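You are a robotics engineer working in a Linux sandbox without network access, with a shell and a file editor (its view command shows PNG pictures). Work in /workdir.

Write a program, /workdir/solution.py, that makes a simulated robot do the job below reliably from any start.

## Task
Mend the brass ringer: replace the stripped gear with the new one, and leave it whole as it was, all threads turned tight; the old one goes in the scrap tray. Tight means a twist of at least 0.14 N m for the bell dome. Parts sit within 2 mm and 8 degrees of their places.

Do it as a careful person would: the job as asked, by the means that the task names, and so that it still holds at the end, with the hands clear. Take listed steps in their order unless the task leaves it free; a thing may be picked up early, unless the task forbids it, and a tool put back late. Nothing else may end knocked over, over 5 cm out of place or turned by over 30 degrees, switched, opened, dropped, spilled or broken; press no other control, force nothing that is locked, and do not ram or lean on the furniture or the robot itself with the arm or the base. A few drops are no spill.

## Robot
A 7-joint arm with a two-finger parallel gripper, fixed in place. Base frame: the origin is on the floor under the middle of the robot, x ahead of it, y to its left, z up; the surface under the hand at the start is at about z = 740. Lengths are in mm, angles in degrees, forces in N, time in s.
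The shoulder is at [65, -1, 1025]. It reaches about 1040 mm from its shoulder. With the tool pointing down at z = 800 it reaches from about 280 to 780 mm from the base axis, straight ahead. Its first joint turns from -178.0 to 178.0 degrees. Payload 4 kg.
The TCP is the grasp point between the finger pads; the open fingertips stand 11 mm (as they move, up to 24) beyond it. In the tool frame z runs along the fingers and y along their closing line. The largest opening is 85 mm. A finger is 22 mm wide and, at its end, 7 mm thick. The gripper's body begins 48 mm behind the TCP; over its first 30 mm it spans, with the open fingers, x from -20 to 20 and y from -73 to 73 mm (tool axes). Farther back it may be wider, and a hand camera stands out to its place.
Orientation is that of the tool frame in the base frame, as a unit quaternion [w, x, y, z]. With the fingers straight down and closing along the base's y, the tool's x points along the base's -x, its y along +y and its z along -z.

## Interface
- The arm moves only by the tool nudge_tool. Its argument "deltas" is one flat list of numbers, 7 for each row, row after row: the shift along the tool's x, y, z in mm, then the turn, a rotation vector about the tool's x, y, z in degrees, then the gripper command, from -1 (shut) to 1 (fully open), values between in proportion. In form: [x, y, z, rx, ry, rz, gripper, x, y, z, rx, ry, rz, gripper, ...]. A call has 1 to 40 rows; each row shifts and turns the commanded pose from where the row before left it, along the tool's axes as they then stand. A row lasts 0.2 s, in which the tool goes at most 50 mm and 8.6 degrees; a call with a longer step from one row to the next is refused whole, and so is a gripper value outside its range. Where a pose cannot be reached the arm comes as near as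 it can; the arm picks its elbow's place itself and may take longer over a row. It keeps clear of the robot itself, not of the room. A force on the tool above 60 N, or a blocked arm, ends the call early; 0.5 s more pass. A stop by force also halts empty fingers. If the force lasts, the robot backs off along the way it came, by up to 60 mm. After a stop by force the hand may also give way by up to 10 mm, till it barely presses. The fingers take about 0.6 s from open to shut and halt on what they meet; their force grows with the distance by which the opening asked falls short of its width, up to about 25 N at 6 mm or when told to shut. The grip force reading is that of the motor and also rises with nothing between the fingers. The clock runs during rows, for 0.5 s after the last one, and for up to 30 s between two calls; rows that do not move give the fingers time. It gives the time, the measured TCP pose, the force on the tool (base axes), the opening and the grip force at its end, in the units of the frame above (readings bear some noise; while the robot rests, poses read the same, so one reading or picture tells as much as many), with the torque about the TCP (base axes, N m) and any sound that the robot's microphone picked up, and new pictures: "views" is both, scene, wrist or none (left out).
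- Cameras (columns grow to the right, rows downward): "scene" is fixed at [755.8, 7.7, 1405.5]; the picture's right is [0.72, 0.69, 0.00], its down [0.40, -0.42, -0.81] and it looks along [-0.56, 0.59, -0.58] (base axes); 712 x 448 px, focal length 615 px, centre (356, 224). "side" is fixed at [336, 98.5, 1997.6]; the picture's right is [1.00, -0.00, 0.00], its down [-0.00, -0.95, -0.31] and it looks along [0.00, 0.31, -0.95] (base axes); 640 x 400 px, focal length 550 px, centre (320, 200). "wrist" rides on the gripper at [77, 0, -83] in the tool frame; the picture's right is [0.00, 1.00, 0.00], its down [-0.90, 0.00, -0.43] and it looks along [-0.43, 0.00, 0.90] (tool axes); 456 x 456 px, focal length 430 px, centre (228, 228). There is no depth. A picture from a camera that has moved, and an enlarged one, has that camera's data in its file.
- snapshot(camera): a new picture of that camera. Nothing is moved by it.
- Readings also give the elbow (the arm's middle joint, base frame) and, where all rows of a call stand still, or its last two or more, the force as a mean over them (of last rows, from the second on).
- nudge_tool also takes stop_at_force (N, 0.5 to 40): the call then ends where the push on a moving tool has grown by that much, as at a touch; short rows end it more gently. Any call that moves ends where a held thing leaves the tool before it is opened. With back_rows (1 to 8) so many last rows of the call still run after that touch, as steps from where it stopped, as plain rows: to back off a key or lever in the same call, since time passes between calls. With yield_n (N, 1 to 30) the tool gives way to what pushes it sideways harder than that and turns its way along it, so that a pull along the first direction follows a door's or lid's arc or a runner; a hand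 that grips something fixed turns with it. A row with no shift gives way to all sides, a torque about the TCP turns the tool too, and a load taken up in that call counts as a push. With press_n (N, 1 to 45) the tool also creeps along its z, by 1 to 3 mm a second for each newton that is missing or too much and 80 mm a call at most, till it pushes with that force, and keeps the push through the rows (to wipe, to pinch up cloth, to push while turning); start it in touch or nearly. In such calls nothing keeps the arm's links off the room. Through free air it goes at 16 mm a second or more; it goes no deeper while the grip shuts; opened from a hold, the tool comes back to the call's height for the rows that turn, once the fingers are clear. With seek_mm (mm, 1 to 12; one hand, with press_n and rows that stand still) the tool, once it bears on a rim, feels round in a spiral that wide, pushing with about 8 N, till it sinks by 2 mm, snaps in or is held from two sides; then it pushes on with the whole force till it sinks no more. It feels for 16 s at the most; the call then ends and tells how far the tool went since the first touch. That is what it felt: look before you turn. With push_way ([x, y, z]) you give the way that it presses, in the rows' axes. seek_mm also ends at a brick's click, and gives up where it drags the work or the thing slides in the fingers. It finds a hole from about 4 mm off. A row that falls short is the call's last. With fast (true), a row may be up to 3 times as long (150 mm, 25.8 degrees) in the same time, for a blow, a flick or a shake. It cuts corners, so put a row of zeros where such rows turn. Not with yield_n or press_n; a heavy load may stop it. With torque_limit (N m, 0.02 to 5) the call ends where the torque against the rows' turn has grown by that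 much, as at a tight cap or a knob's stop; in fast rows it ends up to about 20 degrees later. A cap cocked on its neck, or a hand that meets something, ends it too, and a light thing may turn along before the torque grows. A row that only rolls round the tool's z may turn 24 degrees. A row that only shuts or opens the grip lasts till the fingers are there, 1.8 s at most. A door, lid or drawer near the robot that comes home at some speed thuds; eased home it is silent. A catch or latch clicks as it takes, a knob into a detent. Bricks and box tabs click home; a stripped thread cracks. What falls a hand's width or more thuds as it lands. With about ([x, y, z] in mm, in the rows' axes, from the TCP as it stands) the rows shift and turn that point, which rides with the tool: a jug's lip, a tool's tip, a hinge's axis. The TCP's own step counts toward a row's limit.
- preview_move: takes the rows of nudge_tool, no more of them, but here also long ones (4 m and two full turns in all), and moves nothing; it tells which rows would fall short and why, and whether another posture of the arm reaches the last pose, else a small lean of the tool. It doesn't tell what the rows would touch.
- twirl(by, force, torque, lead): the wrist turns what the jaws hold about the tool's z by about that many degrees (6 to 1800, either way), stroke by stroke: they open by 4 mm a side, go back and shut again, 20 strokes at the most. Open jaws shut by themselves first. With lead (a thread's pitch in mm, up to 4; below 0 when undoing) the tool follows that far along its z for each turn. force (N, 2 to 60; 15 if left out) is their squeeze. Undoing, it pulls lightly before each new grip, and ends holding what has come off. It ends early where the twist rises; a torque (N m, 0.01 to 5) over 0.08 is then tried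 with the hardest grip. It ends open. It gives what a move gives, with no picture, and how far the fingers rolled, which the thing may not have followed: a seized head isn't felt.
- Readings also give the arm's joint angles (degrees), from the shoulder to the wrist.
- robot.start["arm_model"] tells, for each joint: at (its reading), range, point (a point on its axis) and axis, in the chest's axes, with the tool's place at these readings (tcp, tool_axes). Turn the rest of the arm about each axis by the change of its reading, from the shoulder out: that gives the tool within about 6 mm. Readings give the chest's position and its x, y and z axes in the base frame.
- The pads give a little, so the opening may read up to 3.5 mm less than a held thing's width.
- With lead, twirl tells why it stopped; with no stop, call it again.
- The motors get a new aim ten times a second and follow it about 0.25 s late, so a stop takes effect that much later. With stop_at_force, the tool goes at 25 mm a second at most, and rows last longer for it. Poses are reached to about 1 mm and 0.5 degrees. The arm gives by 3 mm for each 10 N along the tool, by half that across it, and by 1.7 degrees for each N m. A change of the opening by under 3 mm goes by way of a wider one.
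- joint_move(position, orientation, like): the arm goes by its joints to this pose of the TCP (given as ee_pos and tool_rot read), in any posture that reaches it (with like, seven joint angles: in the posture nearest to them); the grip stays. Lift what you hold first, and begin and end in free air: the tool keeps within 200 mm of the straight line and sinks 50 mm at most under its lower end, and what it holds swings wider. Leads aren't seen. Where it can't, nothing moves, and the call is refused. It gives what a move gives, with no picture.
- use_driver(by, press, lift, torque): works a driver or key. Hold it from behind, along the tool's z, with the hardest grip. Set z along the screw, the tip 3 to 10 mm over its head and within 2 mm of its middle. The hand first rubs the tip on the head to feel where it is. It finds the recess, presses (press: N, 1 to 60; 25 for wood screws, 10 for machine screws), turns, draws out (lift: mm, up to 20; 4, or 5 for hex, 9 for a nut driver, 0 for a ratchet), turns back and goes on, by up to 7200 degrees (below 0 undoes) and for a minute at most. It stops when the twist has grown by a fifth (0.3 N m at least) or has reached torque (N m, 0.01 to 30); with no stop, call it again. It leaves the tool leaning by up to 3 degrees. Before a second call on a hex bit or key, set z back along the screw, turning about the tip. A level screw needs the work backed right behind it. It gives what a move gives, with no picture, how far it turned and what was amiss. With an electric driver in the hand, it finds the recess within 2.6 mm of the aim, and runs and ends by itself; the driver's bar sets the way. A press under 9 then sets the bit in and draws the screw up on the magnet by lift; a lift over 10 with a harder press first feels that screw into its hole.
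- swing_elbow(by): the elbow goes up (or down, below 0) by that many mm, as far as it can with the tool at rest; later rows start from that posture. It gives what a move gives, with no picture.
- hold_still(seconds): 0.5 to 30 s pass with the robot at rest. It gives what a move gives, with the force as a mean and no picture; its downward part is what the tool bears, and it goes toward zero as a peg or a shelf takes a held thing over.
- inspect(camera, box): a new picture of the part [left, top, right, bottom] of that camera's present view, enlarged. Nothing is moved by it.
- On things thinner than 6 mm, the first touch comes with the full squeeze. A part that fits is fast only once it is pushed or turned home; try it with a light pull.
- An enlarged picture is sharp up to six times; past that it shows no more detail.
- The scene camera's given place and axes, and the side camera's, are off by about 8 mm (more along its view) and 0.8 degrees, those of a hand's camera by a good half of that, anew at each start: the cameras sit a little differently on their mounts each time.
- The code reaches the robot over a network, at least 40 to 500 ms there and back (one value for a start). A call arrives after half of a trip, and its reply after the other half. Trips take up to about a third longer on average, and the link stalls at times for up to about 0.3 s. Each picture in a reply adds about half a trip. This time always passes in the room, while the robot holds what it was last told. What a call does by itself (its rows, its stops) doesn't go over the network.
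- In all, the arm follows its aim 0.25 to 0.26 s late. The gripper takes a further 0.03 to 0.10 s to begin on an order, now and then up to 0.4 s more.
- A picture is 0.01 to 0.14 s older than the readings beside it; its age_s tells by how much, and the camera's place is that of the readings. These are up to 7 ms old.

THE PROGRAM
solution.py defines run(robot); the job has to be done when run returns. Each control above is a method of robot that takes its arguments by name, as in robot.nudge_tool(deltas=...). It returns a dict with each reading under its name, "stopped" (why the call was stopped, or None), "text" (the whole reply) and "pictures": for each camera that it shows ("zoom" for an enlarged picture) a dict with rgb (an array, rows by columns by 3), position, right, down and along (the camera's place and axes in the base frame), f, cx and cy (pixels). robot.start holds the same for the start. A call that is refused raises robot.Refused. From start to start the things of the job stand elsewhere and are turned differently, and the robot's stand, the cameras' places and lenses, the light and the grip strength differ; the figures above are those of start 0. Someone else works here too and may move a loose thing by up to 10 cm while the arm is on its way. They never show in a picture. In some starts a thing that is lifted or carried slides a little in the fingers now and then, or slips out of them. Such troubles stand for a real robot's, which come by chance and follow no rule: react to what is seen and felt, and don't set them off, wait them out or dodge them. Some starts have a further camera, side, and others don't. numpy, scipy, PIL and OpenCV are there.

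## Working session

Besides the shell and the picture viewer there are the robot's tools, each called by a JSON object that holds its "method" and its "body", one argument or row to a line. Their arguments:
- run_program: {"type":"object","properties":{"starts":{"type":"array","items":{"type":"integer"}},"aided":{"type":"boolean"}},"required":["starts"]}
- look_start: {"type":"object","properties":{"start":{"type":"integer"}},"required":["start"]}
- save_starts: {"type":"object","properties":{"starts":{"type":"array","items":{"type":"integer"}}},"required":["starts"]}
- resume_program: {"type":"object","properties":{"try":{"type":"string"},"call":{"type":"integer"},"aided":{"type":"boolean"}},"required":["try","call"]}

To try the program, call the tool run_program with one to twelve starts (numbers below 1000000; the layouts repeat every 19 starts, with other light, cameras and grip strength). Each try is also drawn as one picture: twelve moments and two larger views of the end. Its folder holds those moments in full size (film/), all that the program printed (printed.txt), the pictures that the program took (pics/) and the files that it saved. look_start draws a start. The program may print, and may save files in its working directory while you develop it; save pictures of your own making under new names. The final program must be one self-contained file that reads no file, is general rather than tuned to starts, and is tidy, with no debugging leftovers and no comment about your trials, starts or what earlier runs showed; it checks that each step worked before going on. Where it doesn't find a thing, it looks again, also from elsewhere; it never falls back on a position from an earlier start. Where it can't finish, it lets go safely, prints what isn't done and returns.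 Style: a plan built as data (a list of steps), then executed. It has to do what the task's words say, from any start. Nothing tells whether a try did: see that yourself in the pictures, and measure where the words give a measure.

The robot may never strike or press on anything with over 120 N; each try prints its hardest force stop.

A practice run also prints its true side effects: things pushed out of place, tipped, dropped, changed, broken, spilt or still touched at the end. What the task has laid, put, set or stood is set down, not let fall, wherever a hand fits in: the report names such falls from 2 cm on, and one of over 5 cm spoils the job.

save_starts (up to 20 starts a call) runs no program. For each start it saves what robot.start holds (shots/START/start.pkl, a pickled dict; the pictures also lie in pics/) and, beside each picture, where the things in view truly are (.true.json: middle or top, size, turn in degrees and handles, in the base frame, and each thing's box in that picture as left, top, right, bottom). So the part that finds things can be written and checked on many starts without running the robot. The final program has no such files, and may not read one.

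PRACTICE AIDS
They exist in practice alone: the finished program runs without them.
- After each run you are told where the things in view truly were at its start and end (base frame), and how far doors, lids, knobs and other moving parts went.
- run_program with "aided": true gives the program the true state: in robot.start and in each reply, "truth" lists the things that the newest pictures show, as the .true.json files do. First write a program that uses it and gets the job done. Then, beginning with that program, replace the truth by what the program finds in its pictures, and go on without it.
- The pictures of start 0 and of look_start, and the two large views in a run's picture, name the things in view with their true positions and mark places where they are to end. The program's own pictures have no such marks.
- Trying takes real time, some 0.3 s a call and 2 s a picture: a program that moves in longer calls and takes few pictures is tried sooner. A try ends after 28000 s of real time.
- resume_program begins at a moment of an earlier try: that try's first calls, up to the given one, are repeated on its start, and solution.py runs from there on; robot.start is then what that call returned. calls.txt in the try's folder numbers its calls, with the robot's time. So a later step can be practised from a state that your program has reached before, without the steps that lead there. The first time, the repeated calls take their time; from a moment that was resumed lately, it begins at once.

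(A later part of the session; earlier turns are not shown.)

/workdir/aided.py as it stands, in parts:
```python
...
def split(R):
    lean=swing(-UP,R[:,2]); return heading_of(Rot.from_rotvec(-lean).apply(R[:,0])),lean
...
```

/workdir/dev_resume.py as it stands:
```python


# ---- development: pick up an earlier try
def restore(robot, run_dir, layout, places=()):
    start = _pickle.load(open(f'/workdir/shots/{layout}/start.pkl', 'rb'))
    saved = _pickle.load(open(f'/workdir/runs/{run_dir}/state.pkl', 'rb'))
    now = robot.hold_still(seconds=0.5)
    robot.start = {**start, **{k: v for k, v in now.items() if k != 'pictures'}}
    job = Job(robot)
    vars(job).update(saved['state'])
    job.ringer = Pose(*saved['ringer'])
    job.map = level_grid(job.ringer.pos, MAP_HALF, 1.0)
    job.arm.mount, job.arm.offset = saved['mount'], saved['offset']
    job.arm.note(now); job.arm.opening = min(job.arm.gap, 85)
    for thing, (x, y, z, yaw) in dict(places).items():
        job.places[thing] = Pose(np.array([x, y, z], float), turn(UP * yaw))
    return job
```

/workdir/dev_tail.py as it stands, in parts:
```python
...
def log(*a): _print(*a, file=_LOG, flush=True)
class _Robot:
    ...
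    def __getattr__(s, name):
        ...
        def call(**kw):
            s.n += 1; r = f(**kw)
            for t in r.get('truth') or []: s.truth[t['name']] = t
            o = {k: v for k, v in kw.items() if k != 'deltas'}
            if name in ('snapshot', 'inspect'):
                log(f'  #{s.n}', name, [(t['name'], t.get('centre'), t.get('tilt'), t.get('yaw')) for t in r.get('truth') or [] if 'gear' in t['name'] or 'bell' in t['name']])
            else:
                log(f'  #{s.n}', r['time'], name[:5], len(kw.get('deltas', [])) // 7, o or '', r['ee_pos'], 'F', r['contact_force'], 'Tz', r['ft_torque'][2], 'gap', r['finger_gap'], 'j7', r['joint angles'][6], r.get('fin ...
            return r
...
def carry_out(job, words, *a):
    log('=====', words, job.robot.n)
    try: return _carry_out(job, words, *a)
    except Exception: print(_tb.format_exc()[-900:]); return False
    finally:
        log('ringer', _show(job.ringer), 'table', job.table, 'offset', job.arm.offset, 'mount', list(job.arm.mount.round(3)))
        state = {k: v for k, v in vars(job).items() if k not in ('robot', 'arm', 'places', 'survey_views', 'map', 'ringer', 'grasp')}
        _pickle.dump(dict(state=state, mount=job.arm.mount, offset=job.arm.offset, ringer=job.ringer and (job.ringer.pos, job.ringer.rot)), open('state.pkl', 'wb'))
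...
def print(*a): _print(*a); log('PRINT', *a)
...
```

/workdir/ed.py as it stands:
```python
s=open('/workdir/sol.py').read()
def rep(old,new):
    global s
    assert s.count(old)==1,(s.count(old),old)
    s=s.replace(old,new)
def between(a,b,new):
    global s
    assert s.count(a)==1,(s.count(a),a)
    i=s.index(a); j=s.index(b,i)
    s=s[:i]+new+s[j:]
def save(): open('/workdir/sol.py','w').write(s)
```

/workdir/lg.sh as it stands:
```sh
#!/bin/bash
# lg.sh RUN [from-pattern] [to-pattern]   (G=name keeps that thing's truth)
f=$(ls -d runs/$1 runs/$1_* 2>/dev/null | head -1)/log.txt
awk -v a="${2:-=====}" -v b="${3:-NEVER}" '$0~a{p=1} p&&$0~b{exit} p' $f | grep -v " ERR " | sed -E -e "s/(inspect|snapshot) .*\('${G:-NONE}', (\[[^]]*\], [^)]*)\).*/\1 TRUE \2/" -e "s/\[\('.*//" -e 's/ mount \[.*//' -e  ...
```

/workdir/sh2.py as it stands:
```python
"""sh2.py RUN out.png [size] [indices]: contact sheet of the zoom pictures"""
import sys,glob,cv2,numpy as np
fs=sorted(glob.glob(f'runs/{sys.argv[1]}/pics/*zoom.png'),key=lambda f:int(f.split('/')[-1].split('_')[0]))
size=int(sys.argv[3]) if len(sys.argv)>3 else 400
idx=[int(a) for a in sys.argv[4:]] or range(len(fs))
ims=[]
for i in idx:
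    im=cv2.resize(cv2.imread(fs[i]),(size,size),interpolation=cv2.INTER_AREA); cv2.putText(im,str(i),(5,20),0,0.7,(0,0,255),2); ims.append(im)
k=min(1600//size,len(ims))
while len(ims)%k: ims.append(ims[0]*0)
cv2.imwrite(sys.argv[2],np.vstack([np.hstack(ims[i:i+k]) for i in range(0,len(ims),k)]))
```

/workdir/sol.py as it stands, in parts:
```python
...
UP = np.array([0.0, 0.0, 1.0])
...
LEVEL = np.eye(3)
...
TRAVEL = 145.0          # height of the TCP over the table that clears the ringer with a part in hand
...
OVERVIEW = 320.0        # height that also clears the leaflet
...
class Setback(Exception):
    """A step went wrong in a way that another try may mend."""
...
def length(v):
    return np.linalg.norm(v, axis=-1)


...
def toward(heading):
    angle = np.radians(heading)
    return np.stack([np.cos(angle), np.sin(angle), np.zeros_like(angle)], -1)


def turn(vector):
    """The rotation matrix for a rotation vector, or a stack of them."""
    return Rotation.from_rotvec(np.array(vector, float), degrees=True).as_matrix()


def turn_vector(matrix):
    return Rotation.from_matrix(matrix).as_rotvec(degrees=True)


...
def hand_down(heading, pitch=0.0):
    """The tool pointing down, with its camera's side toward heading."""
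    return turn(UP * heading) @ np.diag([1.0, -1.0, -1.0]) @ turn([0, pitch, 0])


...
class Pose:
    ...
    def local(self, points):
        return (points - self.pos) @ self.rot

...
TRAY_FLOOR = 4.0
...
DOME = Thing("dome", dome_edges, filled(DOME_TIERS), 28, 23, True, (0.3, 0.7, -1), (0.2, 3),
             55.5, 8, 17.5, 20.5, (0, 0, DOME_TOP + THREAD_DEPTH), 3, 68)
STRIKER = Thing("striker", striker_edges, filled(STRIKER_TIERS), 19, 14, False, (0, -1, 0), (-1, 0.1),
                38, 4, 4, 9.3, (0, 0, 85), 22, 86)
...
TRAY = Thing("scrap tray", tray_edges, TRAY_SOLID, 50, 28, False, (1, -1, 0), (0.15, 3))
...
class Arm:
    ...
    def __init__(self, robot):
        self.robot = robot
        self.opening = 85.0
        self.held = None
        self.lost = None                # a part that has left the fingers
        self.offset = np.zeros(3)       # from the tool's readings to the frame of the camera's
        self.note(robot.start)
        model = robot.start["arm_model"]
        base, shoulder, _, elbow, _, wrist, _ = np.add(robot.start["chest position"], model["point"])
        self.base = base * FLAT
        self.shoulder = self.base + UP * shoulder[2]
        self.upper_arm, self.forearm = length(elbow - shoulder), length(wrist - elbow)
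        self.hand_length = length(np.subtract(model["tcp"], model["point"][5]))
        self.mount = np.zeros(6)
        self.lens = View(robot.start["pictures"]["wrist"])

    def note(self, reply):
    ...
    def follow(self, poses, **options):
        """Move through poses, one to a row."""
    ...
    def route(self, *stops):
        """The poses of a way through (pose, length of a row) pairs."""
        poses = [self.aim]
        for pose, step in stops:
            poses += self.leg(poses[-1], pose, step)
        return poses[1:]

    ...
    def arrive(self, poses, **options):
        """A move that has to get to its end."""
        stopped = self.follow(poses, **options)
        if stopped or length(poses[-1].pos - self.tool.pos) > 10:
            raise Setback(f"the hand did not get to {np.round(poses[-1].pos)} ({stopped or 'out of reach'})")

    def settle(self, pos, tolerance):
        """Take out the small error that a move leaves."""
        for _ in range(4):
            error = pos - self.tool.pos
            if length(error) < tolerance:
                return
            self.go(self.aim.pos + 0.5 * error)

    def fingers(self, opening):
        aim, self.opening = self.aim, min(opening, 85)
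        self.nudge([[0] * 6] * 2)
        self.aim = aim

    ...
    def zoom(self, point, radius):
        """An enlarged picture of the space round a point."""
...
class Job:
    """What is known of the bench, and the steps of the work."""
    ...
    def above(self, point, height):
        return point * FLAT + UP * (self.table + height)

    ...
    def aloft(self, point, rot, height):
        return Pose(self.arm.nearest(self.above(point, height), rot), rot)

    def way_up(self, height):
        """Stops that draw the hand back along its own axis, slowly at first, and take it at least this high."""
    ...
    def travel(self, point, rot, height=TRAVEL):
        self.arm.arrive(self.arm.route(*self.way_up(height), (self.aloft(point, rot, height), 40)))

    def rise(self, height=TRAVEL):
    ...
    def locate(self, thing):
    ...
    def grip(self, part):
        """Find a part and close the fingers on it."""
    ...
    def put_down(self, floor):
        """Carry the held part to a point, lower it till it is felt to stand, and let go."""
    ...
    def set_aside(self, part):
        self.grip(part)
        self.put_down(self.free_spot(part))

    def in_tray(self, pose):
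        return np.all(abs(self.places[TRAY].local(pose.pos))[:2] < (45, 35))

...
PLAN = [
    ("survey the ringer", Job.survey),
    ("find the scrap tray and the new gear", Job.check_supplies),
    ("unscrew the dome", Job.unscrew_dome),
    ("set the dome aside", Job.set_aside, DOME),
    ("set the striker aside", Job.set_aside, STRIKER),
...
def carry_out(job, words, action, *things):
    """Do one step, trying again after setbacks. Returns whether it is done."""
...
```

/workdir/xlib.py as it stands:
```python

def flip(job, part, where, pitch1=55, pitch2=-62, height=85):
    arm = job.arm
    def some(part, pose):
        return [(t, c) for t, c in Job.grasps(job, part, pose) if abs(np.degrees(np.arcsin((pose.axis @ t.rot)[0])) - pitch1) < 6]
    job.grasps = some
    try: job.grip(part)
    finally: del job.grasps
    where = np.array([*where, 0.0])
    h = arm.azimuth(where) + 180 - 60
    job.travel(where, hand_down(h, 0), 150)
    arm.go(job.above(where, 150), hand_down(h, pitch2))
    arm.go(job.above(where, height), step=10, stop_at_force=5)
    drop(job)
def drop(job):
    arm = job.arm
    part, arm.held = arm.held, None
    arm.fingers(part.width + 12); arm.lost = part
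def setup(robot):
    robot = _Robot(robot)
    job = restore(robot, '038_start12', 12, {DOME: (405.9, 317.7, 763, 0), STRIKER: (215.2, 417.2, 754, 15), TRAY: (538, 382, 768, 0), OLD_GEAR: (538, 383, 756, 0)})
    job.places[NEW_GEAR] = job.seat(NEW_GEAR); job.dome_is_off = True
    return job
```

```bash
cd /workdir && G="bell dome" W=150 ./lg.sh 041 "===== dome" "===== striker"| grep -E "^(measure|choose|free|PRINT)|STOP|TRUE|sf" | head -16; G="bell striker" W=150 ./lg.sh 041 | grep -v "^fit" | tail -14; grep "leaflet" -c runs/041_start12/log.txt
```

```text
  #3 inspect TRUE [401.0, 327.0, 752.0], 180, 53.0
measure  dome -> <[401.81 326.62 740.4 ] tilt 179.8 to 28 x 0.5 m 0.90> 
choose_grasp  dome -> <[410.22 316.51 762.7 ] tilt 110.0 to 130 x 130.5> 
  #7 441.1 nudge 9 {sf: 6} [425.7, 297.0, 771.7] F [-0.3, -1.1, 0.0] gap 67.8 j7 96.1  
  #8 inspect TRUE [401.0, 327.0, 752.0], 180, 53.0
  #9 443.8 nudge 9 {sf: 4} [407.8, 317.4, 762.5] F [-0.2, -0.2, -0.6] gap 67.8 j7 95.5  
free_spot  dome -> [420.25 319.4  740.37] 
choose_setting  dome -> <[431.57 308.12 794.01] tilt 125.0 to 135 x -44.9> 
  #12 457.6 nudge 15 {sf: 3} [430.9, 308.3, 787.3] F [-0.5, 0.4, -0.7] gap 55.1 j7 -51.8  
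  #16 inspect TRUE [441.0, 296.0, 752.0], 0, -143.0
measure  dome -> <[442.13 296.38 763.75] tilt 0.8 to 74 x -0.6 m 0.95> 
choose_grasp  dome -> <[442.06 296.15 763.08] tilt 180.0 to 0 x 0.1> 
  #20 472.1 nudge 9 {sf: 6} [441.5, 296.4, 790.5] F [-0.1, 0.4, 0.1] gap 67.9 j7 -57.1  
  #21 inspect TRUE [441.0, 296.0, 752.0], 0, -143.0
  #22 474.7 nudge 9 {sf: 4} [441.4, 296.4, 762.0] F [0.5, 0.4, 0.0] gap 67.9 j7 -58.1  
choose_setting  dome -> <[229.97 440.18 762.23] tilt 180.0 to -120 x -44.9> 
  #36 539.6 nudge 9 {sf: 6} [143.8, 327.8, 789.4] F [-0.2, 0.1, 0.2] gap 50.6 j7 66.0  
  #37 inspect TRUE [110.0, 333.0, 758.0], 90, 66.0
  #38 542.3 nudge 9 {sf: 4} [121.5, 332.3, 771.5] F [-0.3, -0.9, -0.3] gap 50.6 j7 64.4  
  #39 543.4 nudge 2  [121.3, 332.5, 772.0] F [0.8, 0.1, 0.6] gap 38.1 j7 64.0  
  #40 549.0 nudge 25  [259.0, 341.2, 886.0] F [-0.7, -0.6, 0.6] gap 38.1 j7 83.3  
  #41 551.2 nudge 8  [258.1, 341.5, 885.9] F [-1.1, 0.3, -1.0] gap 38.1 j7 110.5  
  #42 555.1 nudge 9 {sf: 5} [259.4, 341.3, 813.1] F [1.2, -1.0, 3.7] gap 38.1 j7 114.6  STOP 9
  #43 556.1 hold_ 0 {'seconds': 0.5} [259.7, 340.7, 813.5] F [1.0, -0.3, 2.8] gap 38.1 j7 114.8  
  #44 557.3 nudge 2  [259.4, 341.2, 813.2] F [0.3, -0.5, 2.2] gap 50.1 j7 114.5  
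===== striker 44
  #45 560.6 nudge 40  [316.5, 362.7, 881.2] F [-0.8, 0.3, 0.6] gap 50.1 j7 137.9  
  #46 561.4 nudge 5  [317.6, 362.2, 880.9] F [0.4, 0.3, -0.1] gap 50.1 j7 136.4  
PRINT striker: the hand did not get to [260. 341. 885.] (out of reach)
ringer <[331.25 417.4  740.37] tilt 0.0 to 15 x 0.1> table 740.3650430447748 offset [ 0.61 -0.54  0.06]
0
```

View /workdir/runs/041_start12/film.png

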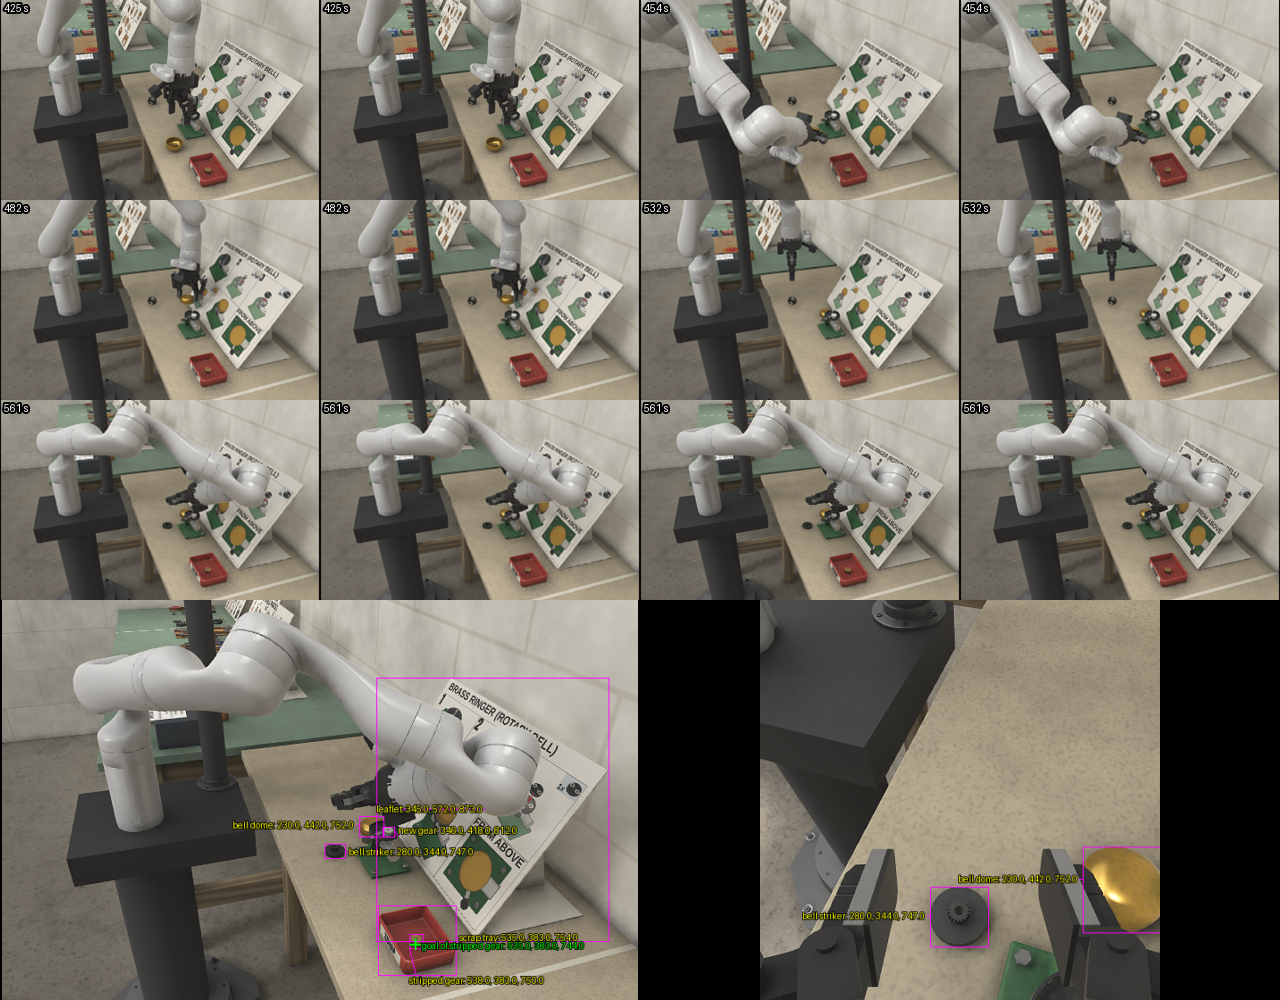

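```bash
cd /workdir && python - <<'E'
from ed import *
rep('''        self.mount = np.zeros(6)
        self.lens''','''        self.easy_joints = robot.start["joint angles"]
        self.mount = np.zeros(6)
        self.lens''')
rep('''    def settle(self''','''    def lift_elbow(self):
        """Bring the elbow back up if it has wandered off to a side."""
        if abs(np.cross(UP, toward(self.azimuth(self.tool.pos))) @ (self.reply["elbow"] - self.shoulder)) > 90:
            self.note(self.robot.swing_elbow(by=200))

    def untangle(self, z):
        """Go by the joints to an easy posture, drawn in and with the tool at this height."""
        azimuth = self.azimuth(self.tool.pos)
        x, y, z_part, w = Rotation.from_matrix(hand_down(azimuth)).as_quat().tolist()
        position = self.base + 350 * toward(azimuth) + UP * z
        self.note(self.robot.joint_move(position=position.tolist(), orientation=[w, x, y, z_part],
                                        like=[azimuth, *self.easy_joints[1:6], 0]))

    def settle(self''')
rep('''        self.arm.arrive(self.arm.route(*self.way_up(height), (self.aloft(point, rot, height), 40)))
''','''        arm, goal = self.arm, self.aloft(point, rot, height)
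        stopped = arm.follow(arm.route(*self.way_up(height), (goal, 40)))
        if stopped or length(goal.pos - arm.tool.pos) > 10 or length(turn_vector(rot @ arm.tool.rot.T)) > 5:
            if not stopped and arm.tool.pos[2] > self.table + TRAVEL - 20:
                arm.untangle(self.table + OVERVIEW)
            raise Setback(f"the hand did not get to {np.round(goal.pos)} ({stopped or 'out of reach'})")
        if goal.tilt > 179:
            arm.lift_elbow()
''')
save()
E
python - <<'E'
s=open('/workdir/dev_tail.py').read()
s=s.replace("'j7', r['joint angles'][6],","'j7', r['joint angles'][6], 'j3', r['joint angles'][2],")
open('/workdir/dev_tail.py','w').write(s)
E
python -c "
import pickle;s=pickle.load(open('/workdir/shots/12/start.pkl','rb'));print(s['joint angles'],s['elbow'],s['ee_pos'])
for k in range(19):
    s=pickle.load(open(f'/workdir/shots/{k}/start.pkl','rb'));print(s['joint angles'][1:6],end=' ')"
cat > x3.py <<'E'
def run(robot):
    job = setup(robot)
    job.places[STRIKER] = Pose(np.array([280, 344, 740.]), turn([180, 0, 0]))
    job.places[DOME] = Pose(np.array([230, 442, 763.]), LEVEL)
    log(job.arm.reply['joint angles'], job.arm.reply['elbow'])
    global TRIES
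    TRIES = 3
    carry_out(job, 'striker', Job.fit_part, STRIKER)
    log(job.arm.reply['joint angles'], job.arm.reply['elbow'])
E
cat sol.py dev_tail.py dev_resume.py xlib.py x3.py > solution.py; tail -1 runs/041_start12/calls.txt
```

```text
[31.2, 15.6, -12.1, 90.2, 3.3, 74.6, 136.3] [158.8, 52.9, 1431.1] [373.2, 267.2, 1038.0]
[17.9, 0.4, 80.6, -0.1, 81.5] [23.7, -63.5, 86.1, 21.2, 83.3] [16.6, -1.3, 90.5, 0.4, 72.9] [18.3, -1.7, 89.6, 0.5, 72.0] [12.1, 18.9, 84.3, -3.9, 84.3] [25.9, -1.6, 67.3, 0.7, 86.8] [16.3, -11.5, 92.0, 3.4, 72.0] [13.6, 28.2, 77.3, -6.4, 90.6] [25.9, -7.2, 70.0, 3.2, 84.3] [19.2, -39.1, 93.1, 12.6, 72.1] [20.4, 0.2, 81.4, -0.1, 78.2] [15.8, -3.3, 86.1, 0.9, 78.1] [15.6, -12.1, 90.2, 3.3, 74.6] [15.0, -5.1, 81.8, 1.3, 83.2] [21.9, -4.2, 80.1, 1.6, 78.1] [12.9, -0.2, 84.7, 0.0, 82.4] [31.6, -64.2, 81.3, 28.3, 84.4] [26.1, 17.7, 72.4, -7.7, 82.5] [15.3, -25.7, 85.3, 6.7, 80.9] 203 561.4 s nudge_tool
```

{"method": "resume_program", "body": {
  "try": "041_start12",
  "call": 203,
  "aided": true
}}

```text
start 12: the program ran to its end; ended at 687 s after 36 calls; force stops 0; side effects: none; picture: runs/042_start12/film.png
truly, at the start (base frame, mm): new gear middle [310.0, 332.0, 746.0], turned -142.0 degrees; bell dome middle [330.0, 418.0, 826.0], turned 0.0 degrees; scrap tray top [535.0, 383.0, 744.0], turned 0.0 degrees; scrap tray middle [535.0, 383.0, 754.0], turned 0.0 degrees; leaflet middle [344.0, 572.0, 873.0], turned -1.0 degrees; swarf magnet middle [695.0, 353.0, 751.0], turned 0.0 degrees
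truly, at the end (base frame, mm): new gear middle [346.0, 418.0, 812.0], turned -172.0 degrees; bell striker middle [330.0, 418.0, 818.0], turned -179.0 degrees; bell dome middle [230.0, 442.0, 752.0], turned 172.0 degrees; stripped gear middle [538.0, 383.0, 750.0], turned -60.0 degrees; scrap tray top [535.0, 383.0, 744.0], turned 0.0 degrees; leaflet middle [345.0, 572.0, 873.0], turned -1.0 degrees; scrap tray middle [535.0, 383.0, 754.0], turned 0.0 degrees; swarf magnet middle [695.0, 353.0, 751.0], turned 0.0 degrees; brush wheel middle [734.0, 438.0, 765.0], turned 0.0 degrees
```

```bash
cd /workdir && head -1 runs/042_start12/log.txt | cut -c1-100; grep -E "^\[" runs/042_start12/log.txt; G="bell striker" W=150 ./lg.sh 042 | grep -v "^fit " | head -32; python sh2.py 042_start12 v/a.png 300 1 2 3 4 5
```

```text
  #1 562.4 hold_ 0 {'seconds': 0.5} [317.6, 362.3, 880.8] F [1.1, 0.1, 0.2] Tz -0.01 gap 50.2 j7 136
[29.4, 75.0, -39.9, 44.5, 3.2, 117.5, 136.5] [415.8, 190.8, 1136.7]
[78.8, 36.9, 35.3, 90.2, -23.3, 60.5, -37.5] [118.1, 246.9, 1357.8]
===== striker 1
  #2 569.7 nudge 33  [279.3, 344.6, 885.4] F [0.3, -0.9, 0.1] gap 50.2 j7 -48.3 j3 16.2  
  #3 inspect TRUE [280.0, 344.0, 747.0], 180, 3.0
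fit_lying striker -> <[280.98 343.33 740.28] tilt 179.0 to 53 x 84.0 m 0.60> 5.5s
  #4 578.0 nudge 10  [279.3, 344.0, 884.8] F [-0.3, -0.5, 0.2] gap 50.2 j7 -111.5 j3 36.5  
  #5 inspect TRUE [280.0, 344.0, 747.0], 180, 3.0
fit_lying striker -> <[281.18 343.02 740.26] tilt 179.3 to -44 x -66.0 m 0.57> 123.8s
measure  striker -> <[281.18 343.02 740.26] tilt 179.3 to -44 x -66.0 m 0.57> 
choose_grasp  striker -> <[283.46 327.66 760.78] tilt 110.6 to 99 x 100.1> 
  #6 609.0 nudge 2  [279.7, 344.1, 885.1] F [-0.5, 0.1, 0.8] gap 50.2 j7 -111.4 j3 36.5  
  #7 616.0 nudge 32  [293.2, 263.3, 885.6] F [0.7, 0.0, 0.2] gap 50.2 j7 -168.1 j3 34.1  
  #8 617.6 nudge 5  [293.1, 263.6, 785.0] F [-0.3, -1.2, -0.1] gap 50.2 j7 -155.9 j3 27.5  
  #9 620.0 nudge 9 {sf: 6} [286.7, 301.7, 770.3] F [0.0, -0.5, 0.9] gap 50.2 j7 -156.6 j3 22.8  
  #10 inspect TRUE [280.0, 344.0, 747.0], 180, 3.0
  #11 622.7 nudge 9 {sf: 4} [282.4, 328.3, 761.2] F [-0.4, 0.6, 0.5] gap 50.2 j7 -157.5 j3 20.1  
  #12 623.8 nudge 2  [282.9, 329.2, 761.1] F [-0.3, -0.4, 0.2] gap 37.5 j7 -157.7 j3 20.0  
held_squarely  striker -> False 
free_spot  striker -> [420.25 319.4  740.37] 
choose_setting  striker -> <[433.07 306.62 768.12] tilt 140.0 to 135 x -44.9> 
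  #13 634.4 nudge 40  [405.0, 305.9, 809.9] F [-0.2, 0.2, -0.3] gap 37.5 j7 -53.2 j3 29.4  
  #14 636.1 nudge 6  [433.2, 306.9, 802.9] F [0.6, 0.2, -0.1] gap 37.5 j7 -27.7 j3 25.4  
  #15 639.6 nudge 15 {sf: 3} [433.0, 307.6, 767.1] F [0.2, 0.4, 0.1] gap 37.5 j7 -24.9 j3 25.0  STOP 14
  #16 640.7 hold_ 0 {'seconds': 0.5} [433.0, 307.6, 767.1] F [-0.6, -0.4, 0.1] gap 37.5 j7 -24.9 j3 25.0  
  #17 641.8 nudge 2  [433.0, 307.6, 767.1] F [-0.5, -0.2, -0.1] gap 49.4 j7 -24.9 j3 25.0  
  #18 644.8 nudge 12  [464.0, 275.7, 885.0] F [-0.2, 0.5, 0.7] gap 49.4 j7 -32.8 j3 28.2  
  #19 647.7 nudge 11  [419.7, 319.9, 885.3] F [0.7, -0.6, -0.9] gap 49.4 j7 -21.3 j3 34.1  
  #20 inspect TRUE [433.0, 311.0, 747.0], 0, -102.0
fit_lying striker -> <[433.55 309.98 754.56] tilt 1.2 to -148 x 78.3 m 0.94> 5.5s
measure  striker -> <[433.6  309.99 754.71] tilt 1.2 to -148 x 78.3 m 0.94> 
choose_grasp  striker -> <[433.67 310.03 768.22] tilt 180.0 to 0 x 78.3> 
  #21 655.4 nudge 2  [420.0, 319.6, 885.0] F [1.1, 0.7, 0.6] gap 49.4 j7 -21.2 j3 34.1  
  #22 657.9 nudge 10  [432.4, 309.6, 884.7] F [0.0, -0.1, -0.5] gap 49.4 j7 46.2 j3 12.8  
```

View /workdir/v/a.png

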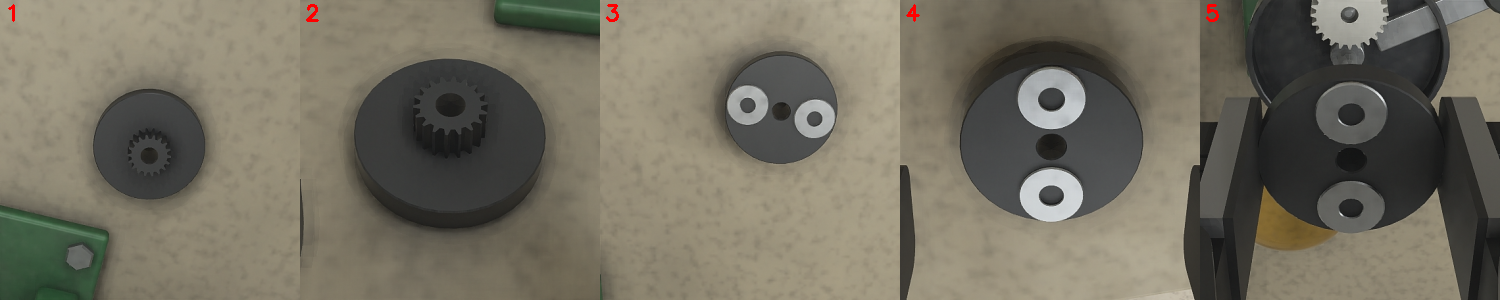

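```bash
cd /workdir && python - <<'E'
from ed import *
rep('''        self.easy_joints = robot.start["joint angles"]
''','')
between('    def untangle(self','    def settle(self','''    def untangle(self, height):
        """Go by the joints to an easy posture, with the tool drawn in and this high over the floor."""
        azimuth = self.azimuth(self.tool.pos)
        x, y, z, w = Rotation.from_matrix(hand_down(azimuth)).as_quat().tolist()
        position = (self.base + 350 * toward(azimuth) + UP * height).tolist()
        self.note(self.robot.joint_move(position=position, orientation=[w, x, y, z], like=[azimuth, 15, 0, 85, 0, 80, 0]))

''')
rep('''        self.grip(part)
        self.put_down(self.above(self.places[TRAY].pos, TRAY_FLOOR))
''','''        if len(self.failed_grasps) > 1 and self.in_tray(self.locate(part)):
            print(f"The {part.name} has slipped into the tray where the fingers do not fit, and stays there.")
            return
        self.grip(part)
        self.put_down(self.above(self.places[TRAY].pos, TRAY_FLOOR))
''')
save()
E
cat > xdrop.py <<'E'

# ---- development: drop parts on purpose
_rng = None; _dropped = set(); _step = ['']
_carry = Job.carry; _co = carry_out
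def carry_out(job, words, *a):
    _step[0] = words; return _co(job, words, *a)
def _dropping_carry(job, tool):
    global _rng
    arm = job.arm
    if _rng is None: _rng = np.random.default_rng(int(abs(job.robot.start['ee_pos'][0]) * 10) + SEED)
    if _step[0] in _dropped: return _carry(job, tool)
    _dropped.add(_step[0])
    def cut(poses, **o):
        k = max(int(_rng.uniform(0.12, 1) * len(poses)), 1)
        arm.follow(poses[:k]); part, opening = arm.held, arm.opening
        log('DROP', part.name, k, len(poses), job.ringer.local(arm.tool.pos))
        arm.held = None; arm.fingers(part.width + 8); arm.held = part; arm.fingers(opening)
        arm.follow(poses[k - 1:])
    arm.arrive = cut
    try: _carry(job, tool)
    finally: del arm.arrive
Job.carry = _dropping_carry
E
cat > x4.py <<'E'
SEED = 0
_survey = Job.survey
def _s(job):
    job.arm.untangle(1060); _survey(job)
PLAN[0] = (PLAN[0][0], _s)
E
cat sol.py dev_tail.py xdrop.py x4.py > solution.py
```

```text
(no output)
```

{"method": "run_program", "body": {
  "starts": [20,22,24,27],
  "aided": true
}}

```text
start 20: the program ran to its end; ended at 1040 s after 337 calls; force stops 0; side effects: none; picture: runs/043_start20/film.png
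truly, at the start (base frame, mm): new gear middle [297.0, 423.0, 747.0], turned 2.0 degrees; bell dome middle [330.0, 468.0, 826.0], turned 0.0 degrees; scrap tray top [475.0, 483.0, 744.0], turned -6.0 degrees
truly, at the end (base frame, mm): new gear middle [346.0, 467.0, 812.0], turned 148.0 degrees; bell dome middle [330.0, 468.0, 826.0], turned 50.0 degrees; stripped gear middle [473.0, 484.0, 750.0], turned -74.0 degrees; scrap tray top [475.0, 483.0, 744.0], turned -6.0 degrees; leaflet middle [330.0, 644.0, 873.0], turned 0.0 degrees; scrap tray middle [475.0, 483.0, 754.0], turned -6.0 degrees; swarf magnet middle [695.0, 403.0, 751.0], turned 0.0 degrees
set the dome aside: the dome has left the fingers
set the striker aside: the striker has left the fingers
put the stripped gear in the scrap tray: the stripped gear has left the fingers
fit the new gear: the new gear has left the fingers
fit the striker: the striker has left the fingers
put the dome on and screw it tight: the dome has left the fingers
The ringer is mended.

start 22: the program crashed; ended at 744 s after 255 calls; force stops 0; side effects: scrap tray is still touched; picture: runs/043_start22/film.png
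truly, at the start (base frame, mm): new gear middle [271.0, 391.0, 746.0], turned -52.0 degrees; bell dome middle [330.0, 418.0, 826.0], turned 0.0 degrees; scrap tray top [427.0, 355.0, 744.0], turned -34.0 degrees; scrap tray middle [427.0, 355.0, 754.0], turned -34.0 degrees; leaflet middle [398.0, 576.0, 873.0], turned 1.0 degrees; swarf magnet middle [695.0, 353.0, 751.0], turned 0.0 degrees; brush wheel middle [734.0, 438.0, 765.0], turned 0.0 degrees; wiper pad middle [760.0, 343.0, 754.0], turned 0.0 degrees
truly, at the end (base frame, mm): new gear middle [441.0, 349.0, 752.0], turned -2.0 degrees; bell striker middle [272.0, 317.0, 747.0], turned -9.0 degrees; bell dome middle [214.0, 411.0, 752.0], turned 1.0 degrees; stripped gear middle [423.0, 357.0, 750.0], turned 31.0 degrees; scrap tray top [422.0, 357.0, 744.0], turned -34.0 degrees; scrap tray middle [422.0, 357.0, 754.0], turned -34.0 degrees; leaflet middle [398.0, 576.0, 873.0], turned 1.0 degrees; swarf magnet middle [695.0, 353.0, 751.0], turned 0.0 degrees; brush wheel middle [734.0, 438.0, 765.0], turned 0.0 degrees; wiper pad middle [760.0, 343.0, 754.0], turned 0.0 degrees; brush stand middle [793.0, 438.0, 754.0], turned 0.0 degrees; brush wheel middle [802.0, 438.0, 765.0], turned 0.0 degrees; side brush middle [820.0, 348.0, 750.0], turned 0.0 degrees; guide roller middle [860.0, 438.0, 765.0], turned 0.0 degrees; side brush middle [875.0, 348.0, 750.0], turned 0.0 degrees
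set the dome aside: the dome has left the fingers
set the striker aside: the striker has left the fingers
put the stripped gear in the scrap tray: the stripped gear has left the fingers
fit the new gear: the new gear has left the fingers
fit the new gear: the new gear is no longer where it was
fit the new gear: the fingers met something on their way to the new gear
fit the new gear: the new gear is no longer where it was
fit the new gear: the fingers did not close on the new gear
fit the new gear: the fingers met something on their way to the new gear
Traceback (most recent call last):
  File "solution.py", line 1523, in run
    def run(robot): _run(_Robot(robot))
                    ~~~~^^^^^^^^^^^^^^^
  File "solution.py", line 1466, in run
    if not carry_out(job, *step):
           ~~~~~~~~~^^^^^^^^^^^^
  File "solution.py", line 1529, in carry_out
    _step[0] = words; return _co(job, words, *a)
                             ~~~^^^^^^^^^^^^^^^^
  File "solution.py", line 1519, in carry_out
    _pickle.dump(dict(state=state, mount=job.arm.mount, offset=job.arm.offset, ringer=job.ringer and (job.ringer.pos, job.ringer.rot)), open('state.pkl', 'wb'))
    ~~~~~~~~~~~~^^^^^^^^^^^^^^^^^^^^^^^^^^^^^^^^^^^^^^^^^^^^^^^^^^^^^^^^^^^^^^^^^^^^^^^^^^^^^^^^^^^^^^^^^^^^^^^^^^^^^^^^^^^^^^^^^^^^^^^^^^^^^^^^^^^^^^^^^^^^^^^^
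_pickle.PicklingError: Can't pickle <class '<run_path>.Pose'>: import of module '<run_path>' failed

start 24: the program crashed; ended at 1666 s after 398 calls; force stops 0; side effects: rb striker on the floor; picture: runs/043_start24/film.png
truly, at the start (base frame, mm): new gear middle [238.0, 457.0, 746.0], turned -73.0 degrees; bell dome middle [330.0, 418.0, 826.0], turned 0.0 degrees; scrap tray top [463.0, 335.0, 744.0], turned -42.0 degrees; leaflet middle [369.0, 593.0, 873.0], turned 2.0 degrees; scrap tray middle [463.0, 335.0, 754.0], turned -42.0 degrees
truly, at the end (base frame, mm): new gear middle [346.0, 418.0, 812.0], turned 108.0 degrees; bell dome middle [230.0, 343.0, 752.0], turned 60.0 degrees; stripped gear middle [464.0, 336.0, 750.0], turned 14.0 degrees; scrap tray top [463.0, 335.0, 744.0], turned -42.0 degrees; leaflet middle [372.0, 602.0, 873.0], turned 0.0 degrees; scrap tray middle [463.0, 335.0, 754.0], turned -42.0 degrees; brush wheel middle [734.0, 438.0, 765.0], turned 0.0 degrees; swarf magnet middle [695.0, 353.0, 751.0], turned 0.0 degrees; brush stand middle [793.0, 438.0, 754.0], turned 0.0 degrees; brush wheel middle [802.0, 438.0, 765.0], turned 0.0 degrees; wiper pad middle [760.0, 343.0, 754.0], turned 0.0 degrees; side brush middle [820.0, 348.0, 750.0], turned 0.0 degrees; guide roller middle [860.0, 438.0, 765.0], turned 0.0 degrees; side brush middle [875.0, 348.0, 750.0], turned 0.0 degrees
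set the dome aside: the dome has left the fingers
set the striker aside: the striker has left the fingers
put the stripped gear in the scrap tray: the stripped gear has left the fingers
fit the new gear: the new gear has left the fingers
fit the striker: the striker has left the fingers
fit the striker: the fingers met something on their way to the striker
fit the striker: the fingers met something on their way to the striker
fit the striker: the fingers met something on their way to the striker
fit the striker: the striker is no longer where it was
fit the striker: the striker is no longer where it was
Traceback (most recent call last):
  File "solution.py", line 1523, in run
    def run(robot): _run(_Robot(robot))
                    ~~~~^^^^^^^^^^^^^^^
  File "solution.py", line 1466, in run
    if not carry_out(job, *step):
           ~~~~~~~~~^^^^^^^^^^^^
  File "solution.py", line 1529, in carry_out
    _step[0] = words; return _co(job, words, *a)
                             ~~~^^^^^^^^^^^^^^^^
  File "solution.py", line 1519, in carry_out
    _pickle.dump(dict(state=state, mount=job.arm.mount, offset=job.arm.offset, ringer=job.ringer and (job.ringer.pos, job.ringer.rot)), open('state.pkl', 'wb'))
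    ~~~~~~~~~~~~^^^^^^^^^^^^^^^^^^^^^^^^^^^^^^^^^^^^^^^^^^^^^^^^^^^^^^^^^^^^^^^^^^^^^^^^^^^^^^^^^^^^^^^^^^^^^^^^^^^^^^^^^^^^^^^^^^^^^^^^^^^^^^^^^^^^^^^^^^^^^^^^
_pickle.PicklingError: Can't pickle <class '<run_path>.Pose'>: import of module '<run_path>' failed

start 27: the program ran to its end; ended at 1031 s after 330 calls; force stops 0; side effects: none; picture: runs/043_start27/film.png
truly, at the start (base frame, mm): new gear middle [162.0, 410.0, 746.0], turned 142.0 degrees; bell dome middle [280.0, 518.0, 826.0], turned 0.0 degrees; scrap tray top [472.0, 520.0, 744.0], turned -9.0 degrees
truly, at the end (base frame, mm): new gear middle [296.0, 518.0, 812.0], turned 145.0 degrees; bell dome middle [280.0, 518.0, 826.0], turned 26.0 degrees; stripped gear middle [471.0, 520.0, 750.0], turned -75.0 degrees; scrap tray top [472.0, 520.0, 744.0], turned -9.0 degrees; leaflet middle [388.0, 691.0, 873.0], turned -1.0 degrees; scrap tray middle [472.0, 520.0, 754.0], turned -9.0 degrees; swarf magnet middle [645.0, 453.0, 751.0], turned 0.0 degrees
set the dome aside: the dome has left the fingers
set the striker aside: the striker has left the fingers
put the stripped gear in the scrap tray: the stripped gear has left the fingers
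fit the new gear: the new gear has left the fingers
fit the striker: the striker has left the fingers
fit the striker: the hand did not get to [148. 528. 886.] (out of reach)
put the dome on and screw it tight: the dome has shifted in the fingers
The ringer is mended.
```

```bash
cd /workdir; sed -i "s/'ringer', 'grasp')}/'ringer', 'grasp', 'failed_grasps')}/" dev_tail.py; G="new gear" W=140 ./lg.sh 043_start22 "===== fit the new" | grep -E "^(measure|choose|DROP|PRINT|fit_ly)|STOP|TRUE" | uniq | head -24; echo;  G="bell striker" W=140 ./lg.sh 043_start24 "===== fit the striker" | grep -E "^(measure|choose|DROP|PRINT)|STOP|TRUE" | head -44
python - <<'E'
import glob,cv2,numpy as np
ims=[]
def zs(s): return sorted(glob.glob(f'runs/043_start{s}/pics/*zoom.png'),key=lambda f:int(f.split('/')[-1].split('_')[0]))
print([f.split('/')[-1][:3] for f in zs(22)[-16:]],[f.split('/')[-1][:3] for f in zs(24)[-28:]])
E
```

```text
  #161 inspect TRUE [271.0, 391.0, 746.0], 0, -52.0
fit_lying new gear -> <[271.81 389.84 752.79] tilt 0.3 to 172 x 0.3 m 0.98> 0.6s
measure  new gear -> <[271.81 389.84 752.79] tilt 0.3 to 172 x 0.3 m 0.98> 
choose_grasp  new gear -> <[267.   388.55 770.44] tilt 180.0 to 0 x -165.1> 
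  #167 inspect TRUE [271.0, 391.0, 746.0], 0, -52.0
DROP new gear 30 32 [ 14.    -2.26 131.18]
PRINT fit the new gear: the new gear has left the fingers
  #174 inspect TRUE [447.0, 347.0, 752.0], 90, -2.0
fit_lying new gear -> <[347.37 417.03 806.33] tilt 177.7 to 88 x 0.5 m 0.10> 0.6s
  #177 inspect TRUE [447.0, 347.0, 752.0], 90, -2.0
fit_lying new gear -> <[346.74 417.09 815.66] tilt 21.4 to 54 x 1.1 m 0.12> 18.4s
measure  new gear -> None 
  #179 snapshot TRUE [447.0, 347.0, 752.0], 90, -2.0
  #181 snapshot TRUE [447.0, 347.0, 752.0], 90, -2.0
  #183 inspect TRUE [447.0, 347.0, 752.0], 90, -2.0
fit_lying new gear -> <[447.36 346.11 740.68] tilt 176.4 to 58 x 6.3 m 0.10> 0.6s
  #185 inspect TRUE [447.0, 347.0, 752.0], 90, -2.0
fit_lying new gear -> <[447.33 340.16 750.31] tilt 89.8 to -92 x -2.2 m 0.48> 18.1s
measure  new gear -> <[447.33 340.16 750.31] tilt 89.8 to -92 x -2.2 m 0.48> 
choose_grasp  new gear -> <[475.95 318.55 779.82] tilt 127.9 to 139 x -114.4> 
  #190 inspect TRUE [447.0, 347.0, 752.0], 90, -2.0
PRINT fit the new gear: the new gear is no longer where it was
  #192 inspect TRUE [447.0, 347.0, 752.0], 90, -2.0
fit_lying new gear -> <[429.57 353.25 756.45] tilt 0.1 to 33 x 9.4 m 0.83> 0.6s

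  #217 inspect TRUE [351.0, 304.0, 747.0], 0, -30.0
measure  striker -> <[350.9  303.25 754.59] tilt 0.5 to 159 x -29.8 m 0.93> 
choose_grasp  striker -> <[350.93 303.24 768.1 ] tilt 180.0 to 0 x -29.8> 
  #222 inspect TRUE [351.0, 304.0, 747.0], 0, -30.0
DROP striker 14 16 [  8.32 -33.3  127.09]
PRINT fit the striker: the striker has left the fingers
  #229 inspect TRUE [285.0, 240.0, 7.0], 0, -25.0
  #231 inspect TRUE [285.0, 240.0, 7.0], 0, -25.0
measure  striker -> None 
measure  striker -> None 
measure  striker -> None 
measure  striker -> None 
measure  striker -> None 
measure  striker -> None 
measure  striker -> None 
measure  striker -> None 
measure  striker -> None 
measure  striker -> None 
measure  striker -> None 
measure  striker -> None 
measure  striker -> None 
measure  striker -> None 
measure  striker -> None 
measure  striker -> None 
measure  striker -> None 
measure  striker -> None 
measure  striker -> None 
measure  striker -> None 
  #338 snapshot TRUE [285.0, 240.0, 7.0], 0, -25.0
  #340 inspect TRUE [285.0, 240.0, 7.0], 0, -25.0
  #342 inspect TRUE [285.0, 240.0, 7.0], 0, -25.0
measure  striker -> None 
  #344 snapshot TRUE [285.0, 240.0, 7.0], 0, -25.0
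measure  striker -> <[535.69 520.23 766.62] tilt 61.1 to -72 x 23.0 m 0.26> 
choose_grasp  striker -> <[536.44 512.43 777.84] tilt 128.6 to 104 x 130.2> 
  #360 1447.3 nudge 9 {sf: 4} [541.4, 500.5, 789.7] F [-0.6, -1.0, 0.3] gap 50.3 j7 140.7 j3 -0.5  STOP 5
PRINT fit the striker: the fingers met something on their way to the striker
measure  striker -> <[537.21 520.44 768.45] tilt 51.2 to -81 x 21.6 m 0.28> 
choose_grasp  striker -> <[533.38 512.89 785.06] tilt 128.8 to 99 x 141.9> 
  #370 1506.5 nudge 9 {sf: 4} [534.7, 503.7, 792.3] F [-0.5, -1.8, 0.3] gap 50.0 j7 154.4 j3 -6.2  STOP 7
PRINT fit the striker: the fingers met something on their way to the striker
measure  striker -> <[536.08 520.3  768.8 ] tilt 49.8 to -96 x 18.7 m 0.29> 
choose_grasp  striker -> <[540.39 513.35 785.61] tilt 130.2 to 84 x 42.3> 
  #380 1563.8 nudge 9 {sf: 4} [539.5, 505.2, 794.6] F [-0.1, -1.2, 0.7] gap 50.2 j7 102.1 j3 4.2  STOP 7
['228', '234', '236', '242', '245', '251', '253', '259', '261', '267', '269', '275', '280', '286', '288', '294'] ['354', '357', '359', '361', '363', '371', '373', '375', '377', '380', '382', '388', '390', '401', '403', '408', '411', '414', '419', '422', '424', '430', '433', '435', '440', '442', '444', '450']
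```

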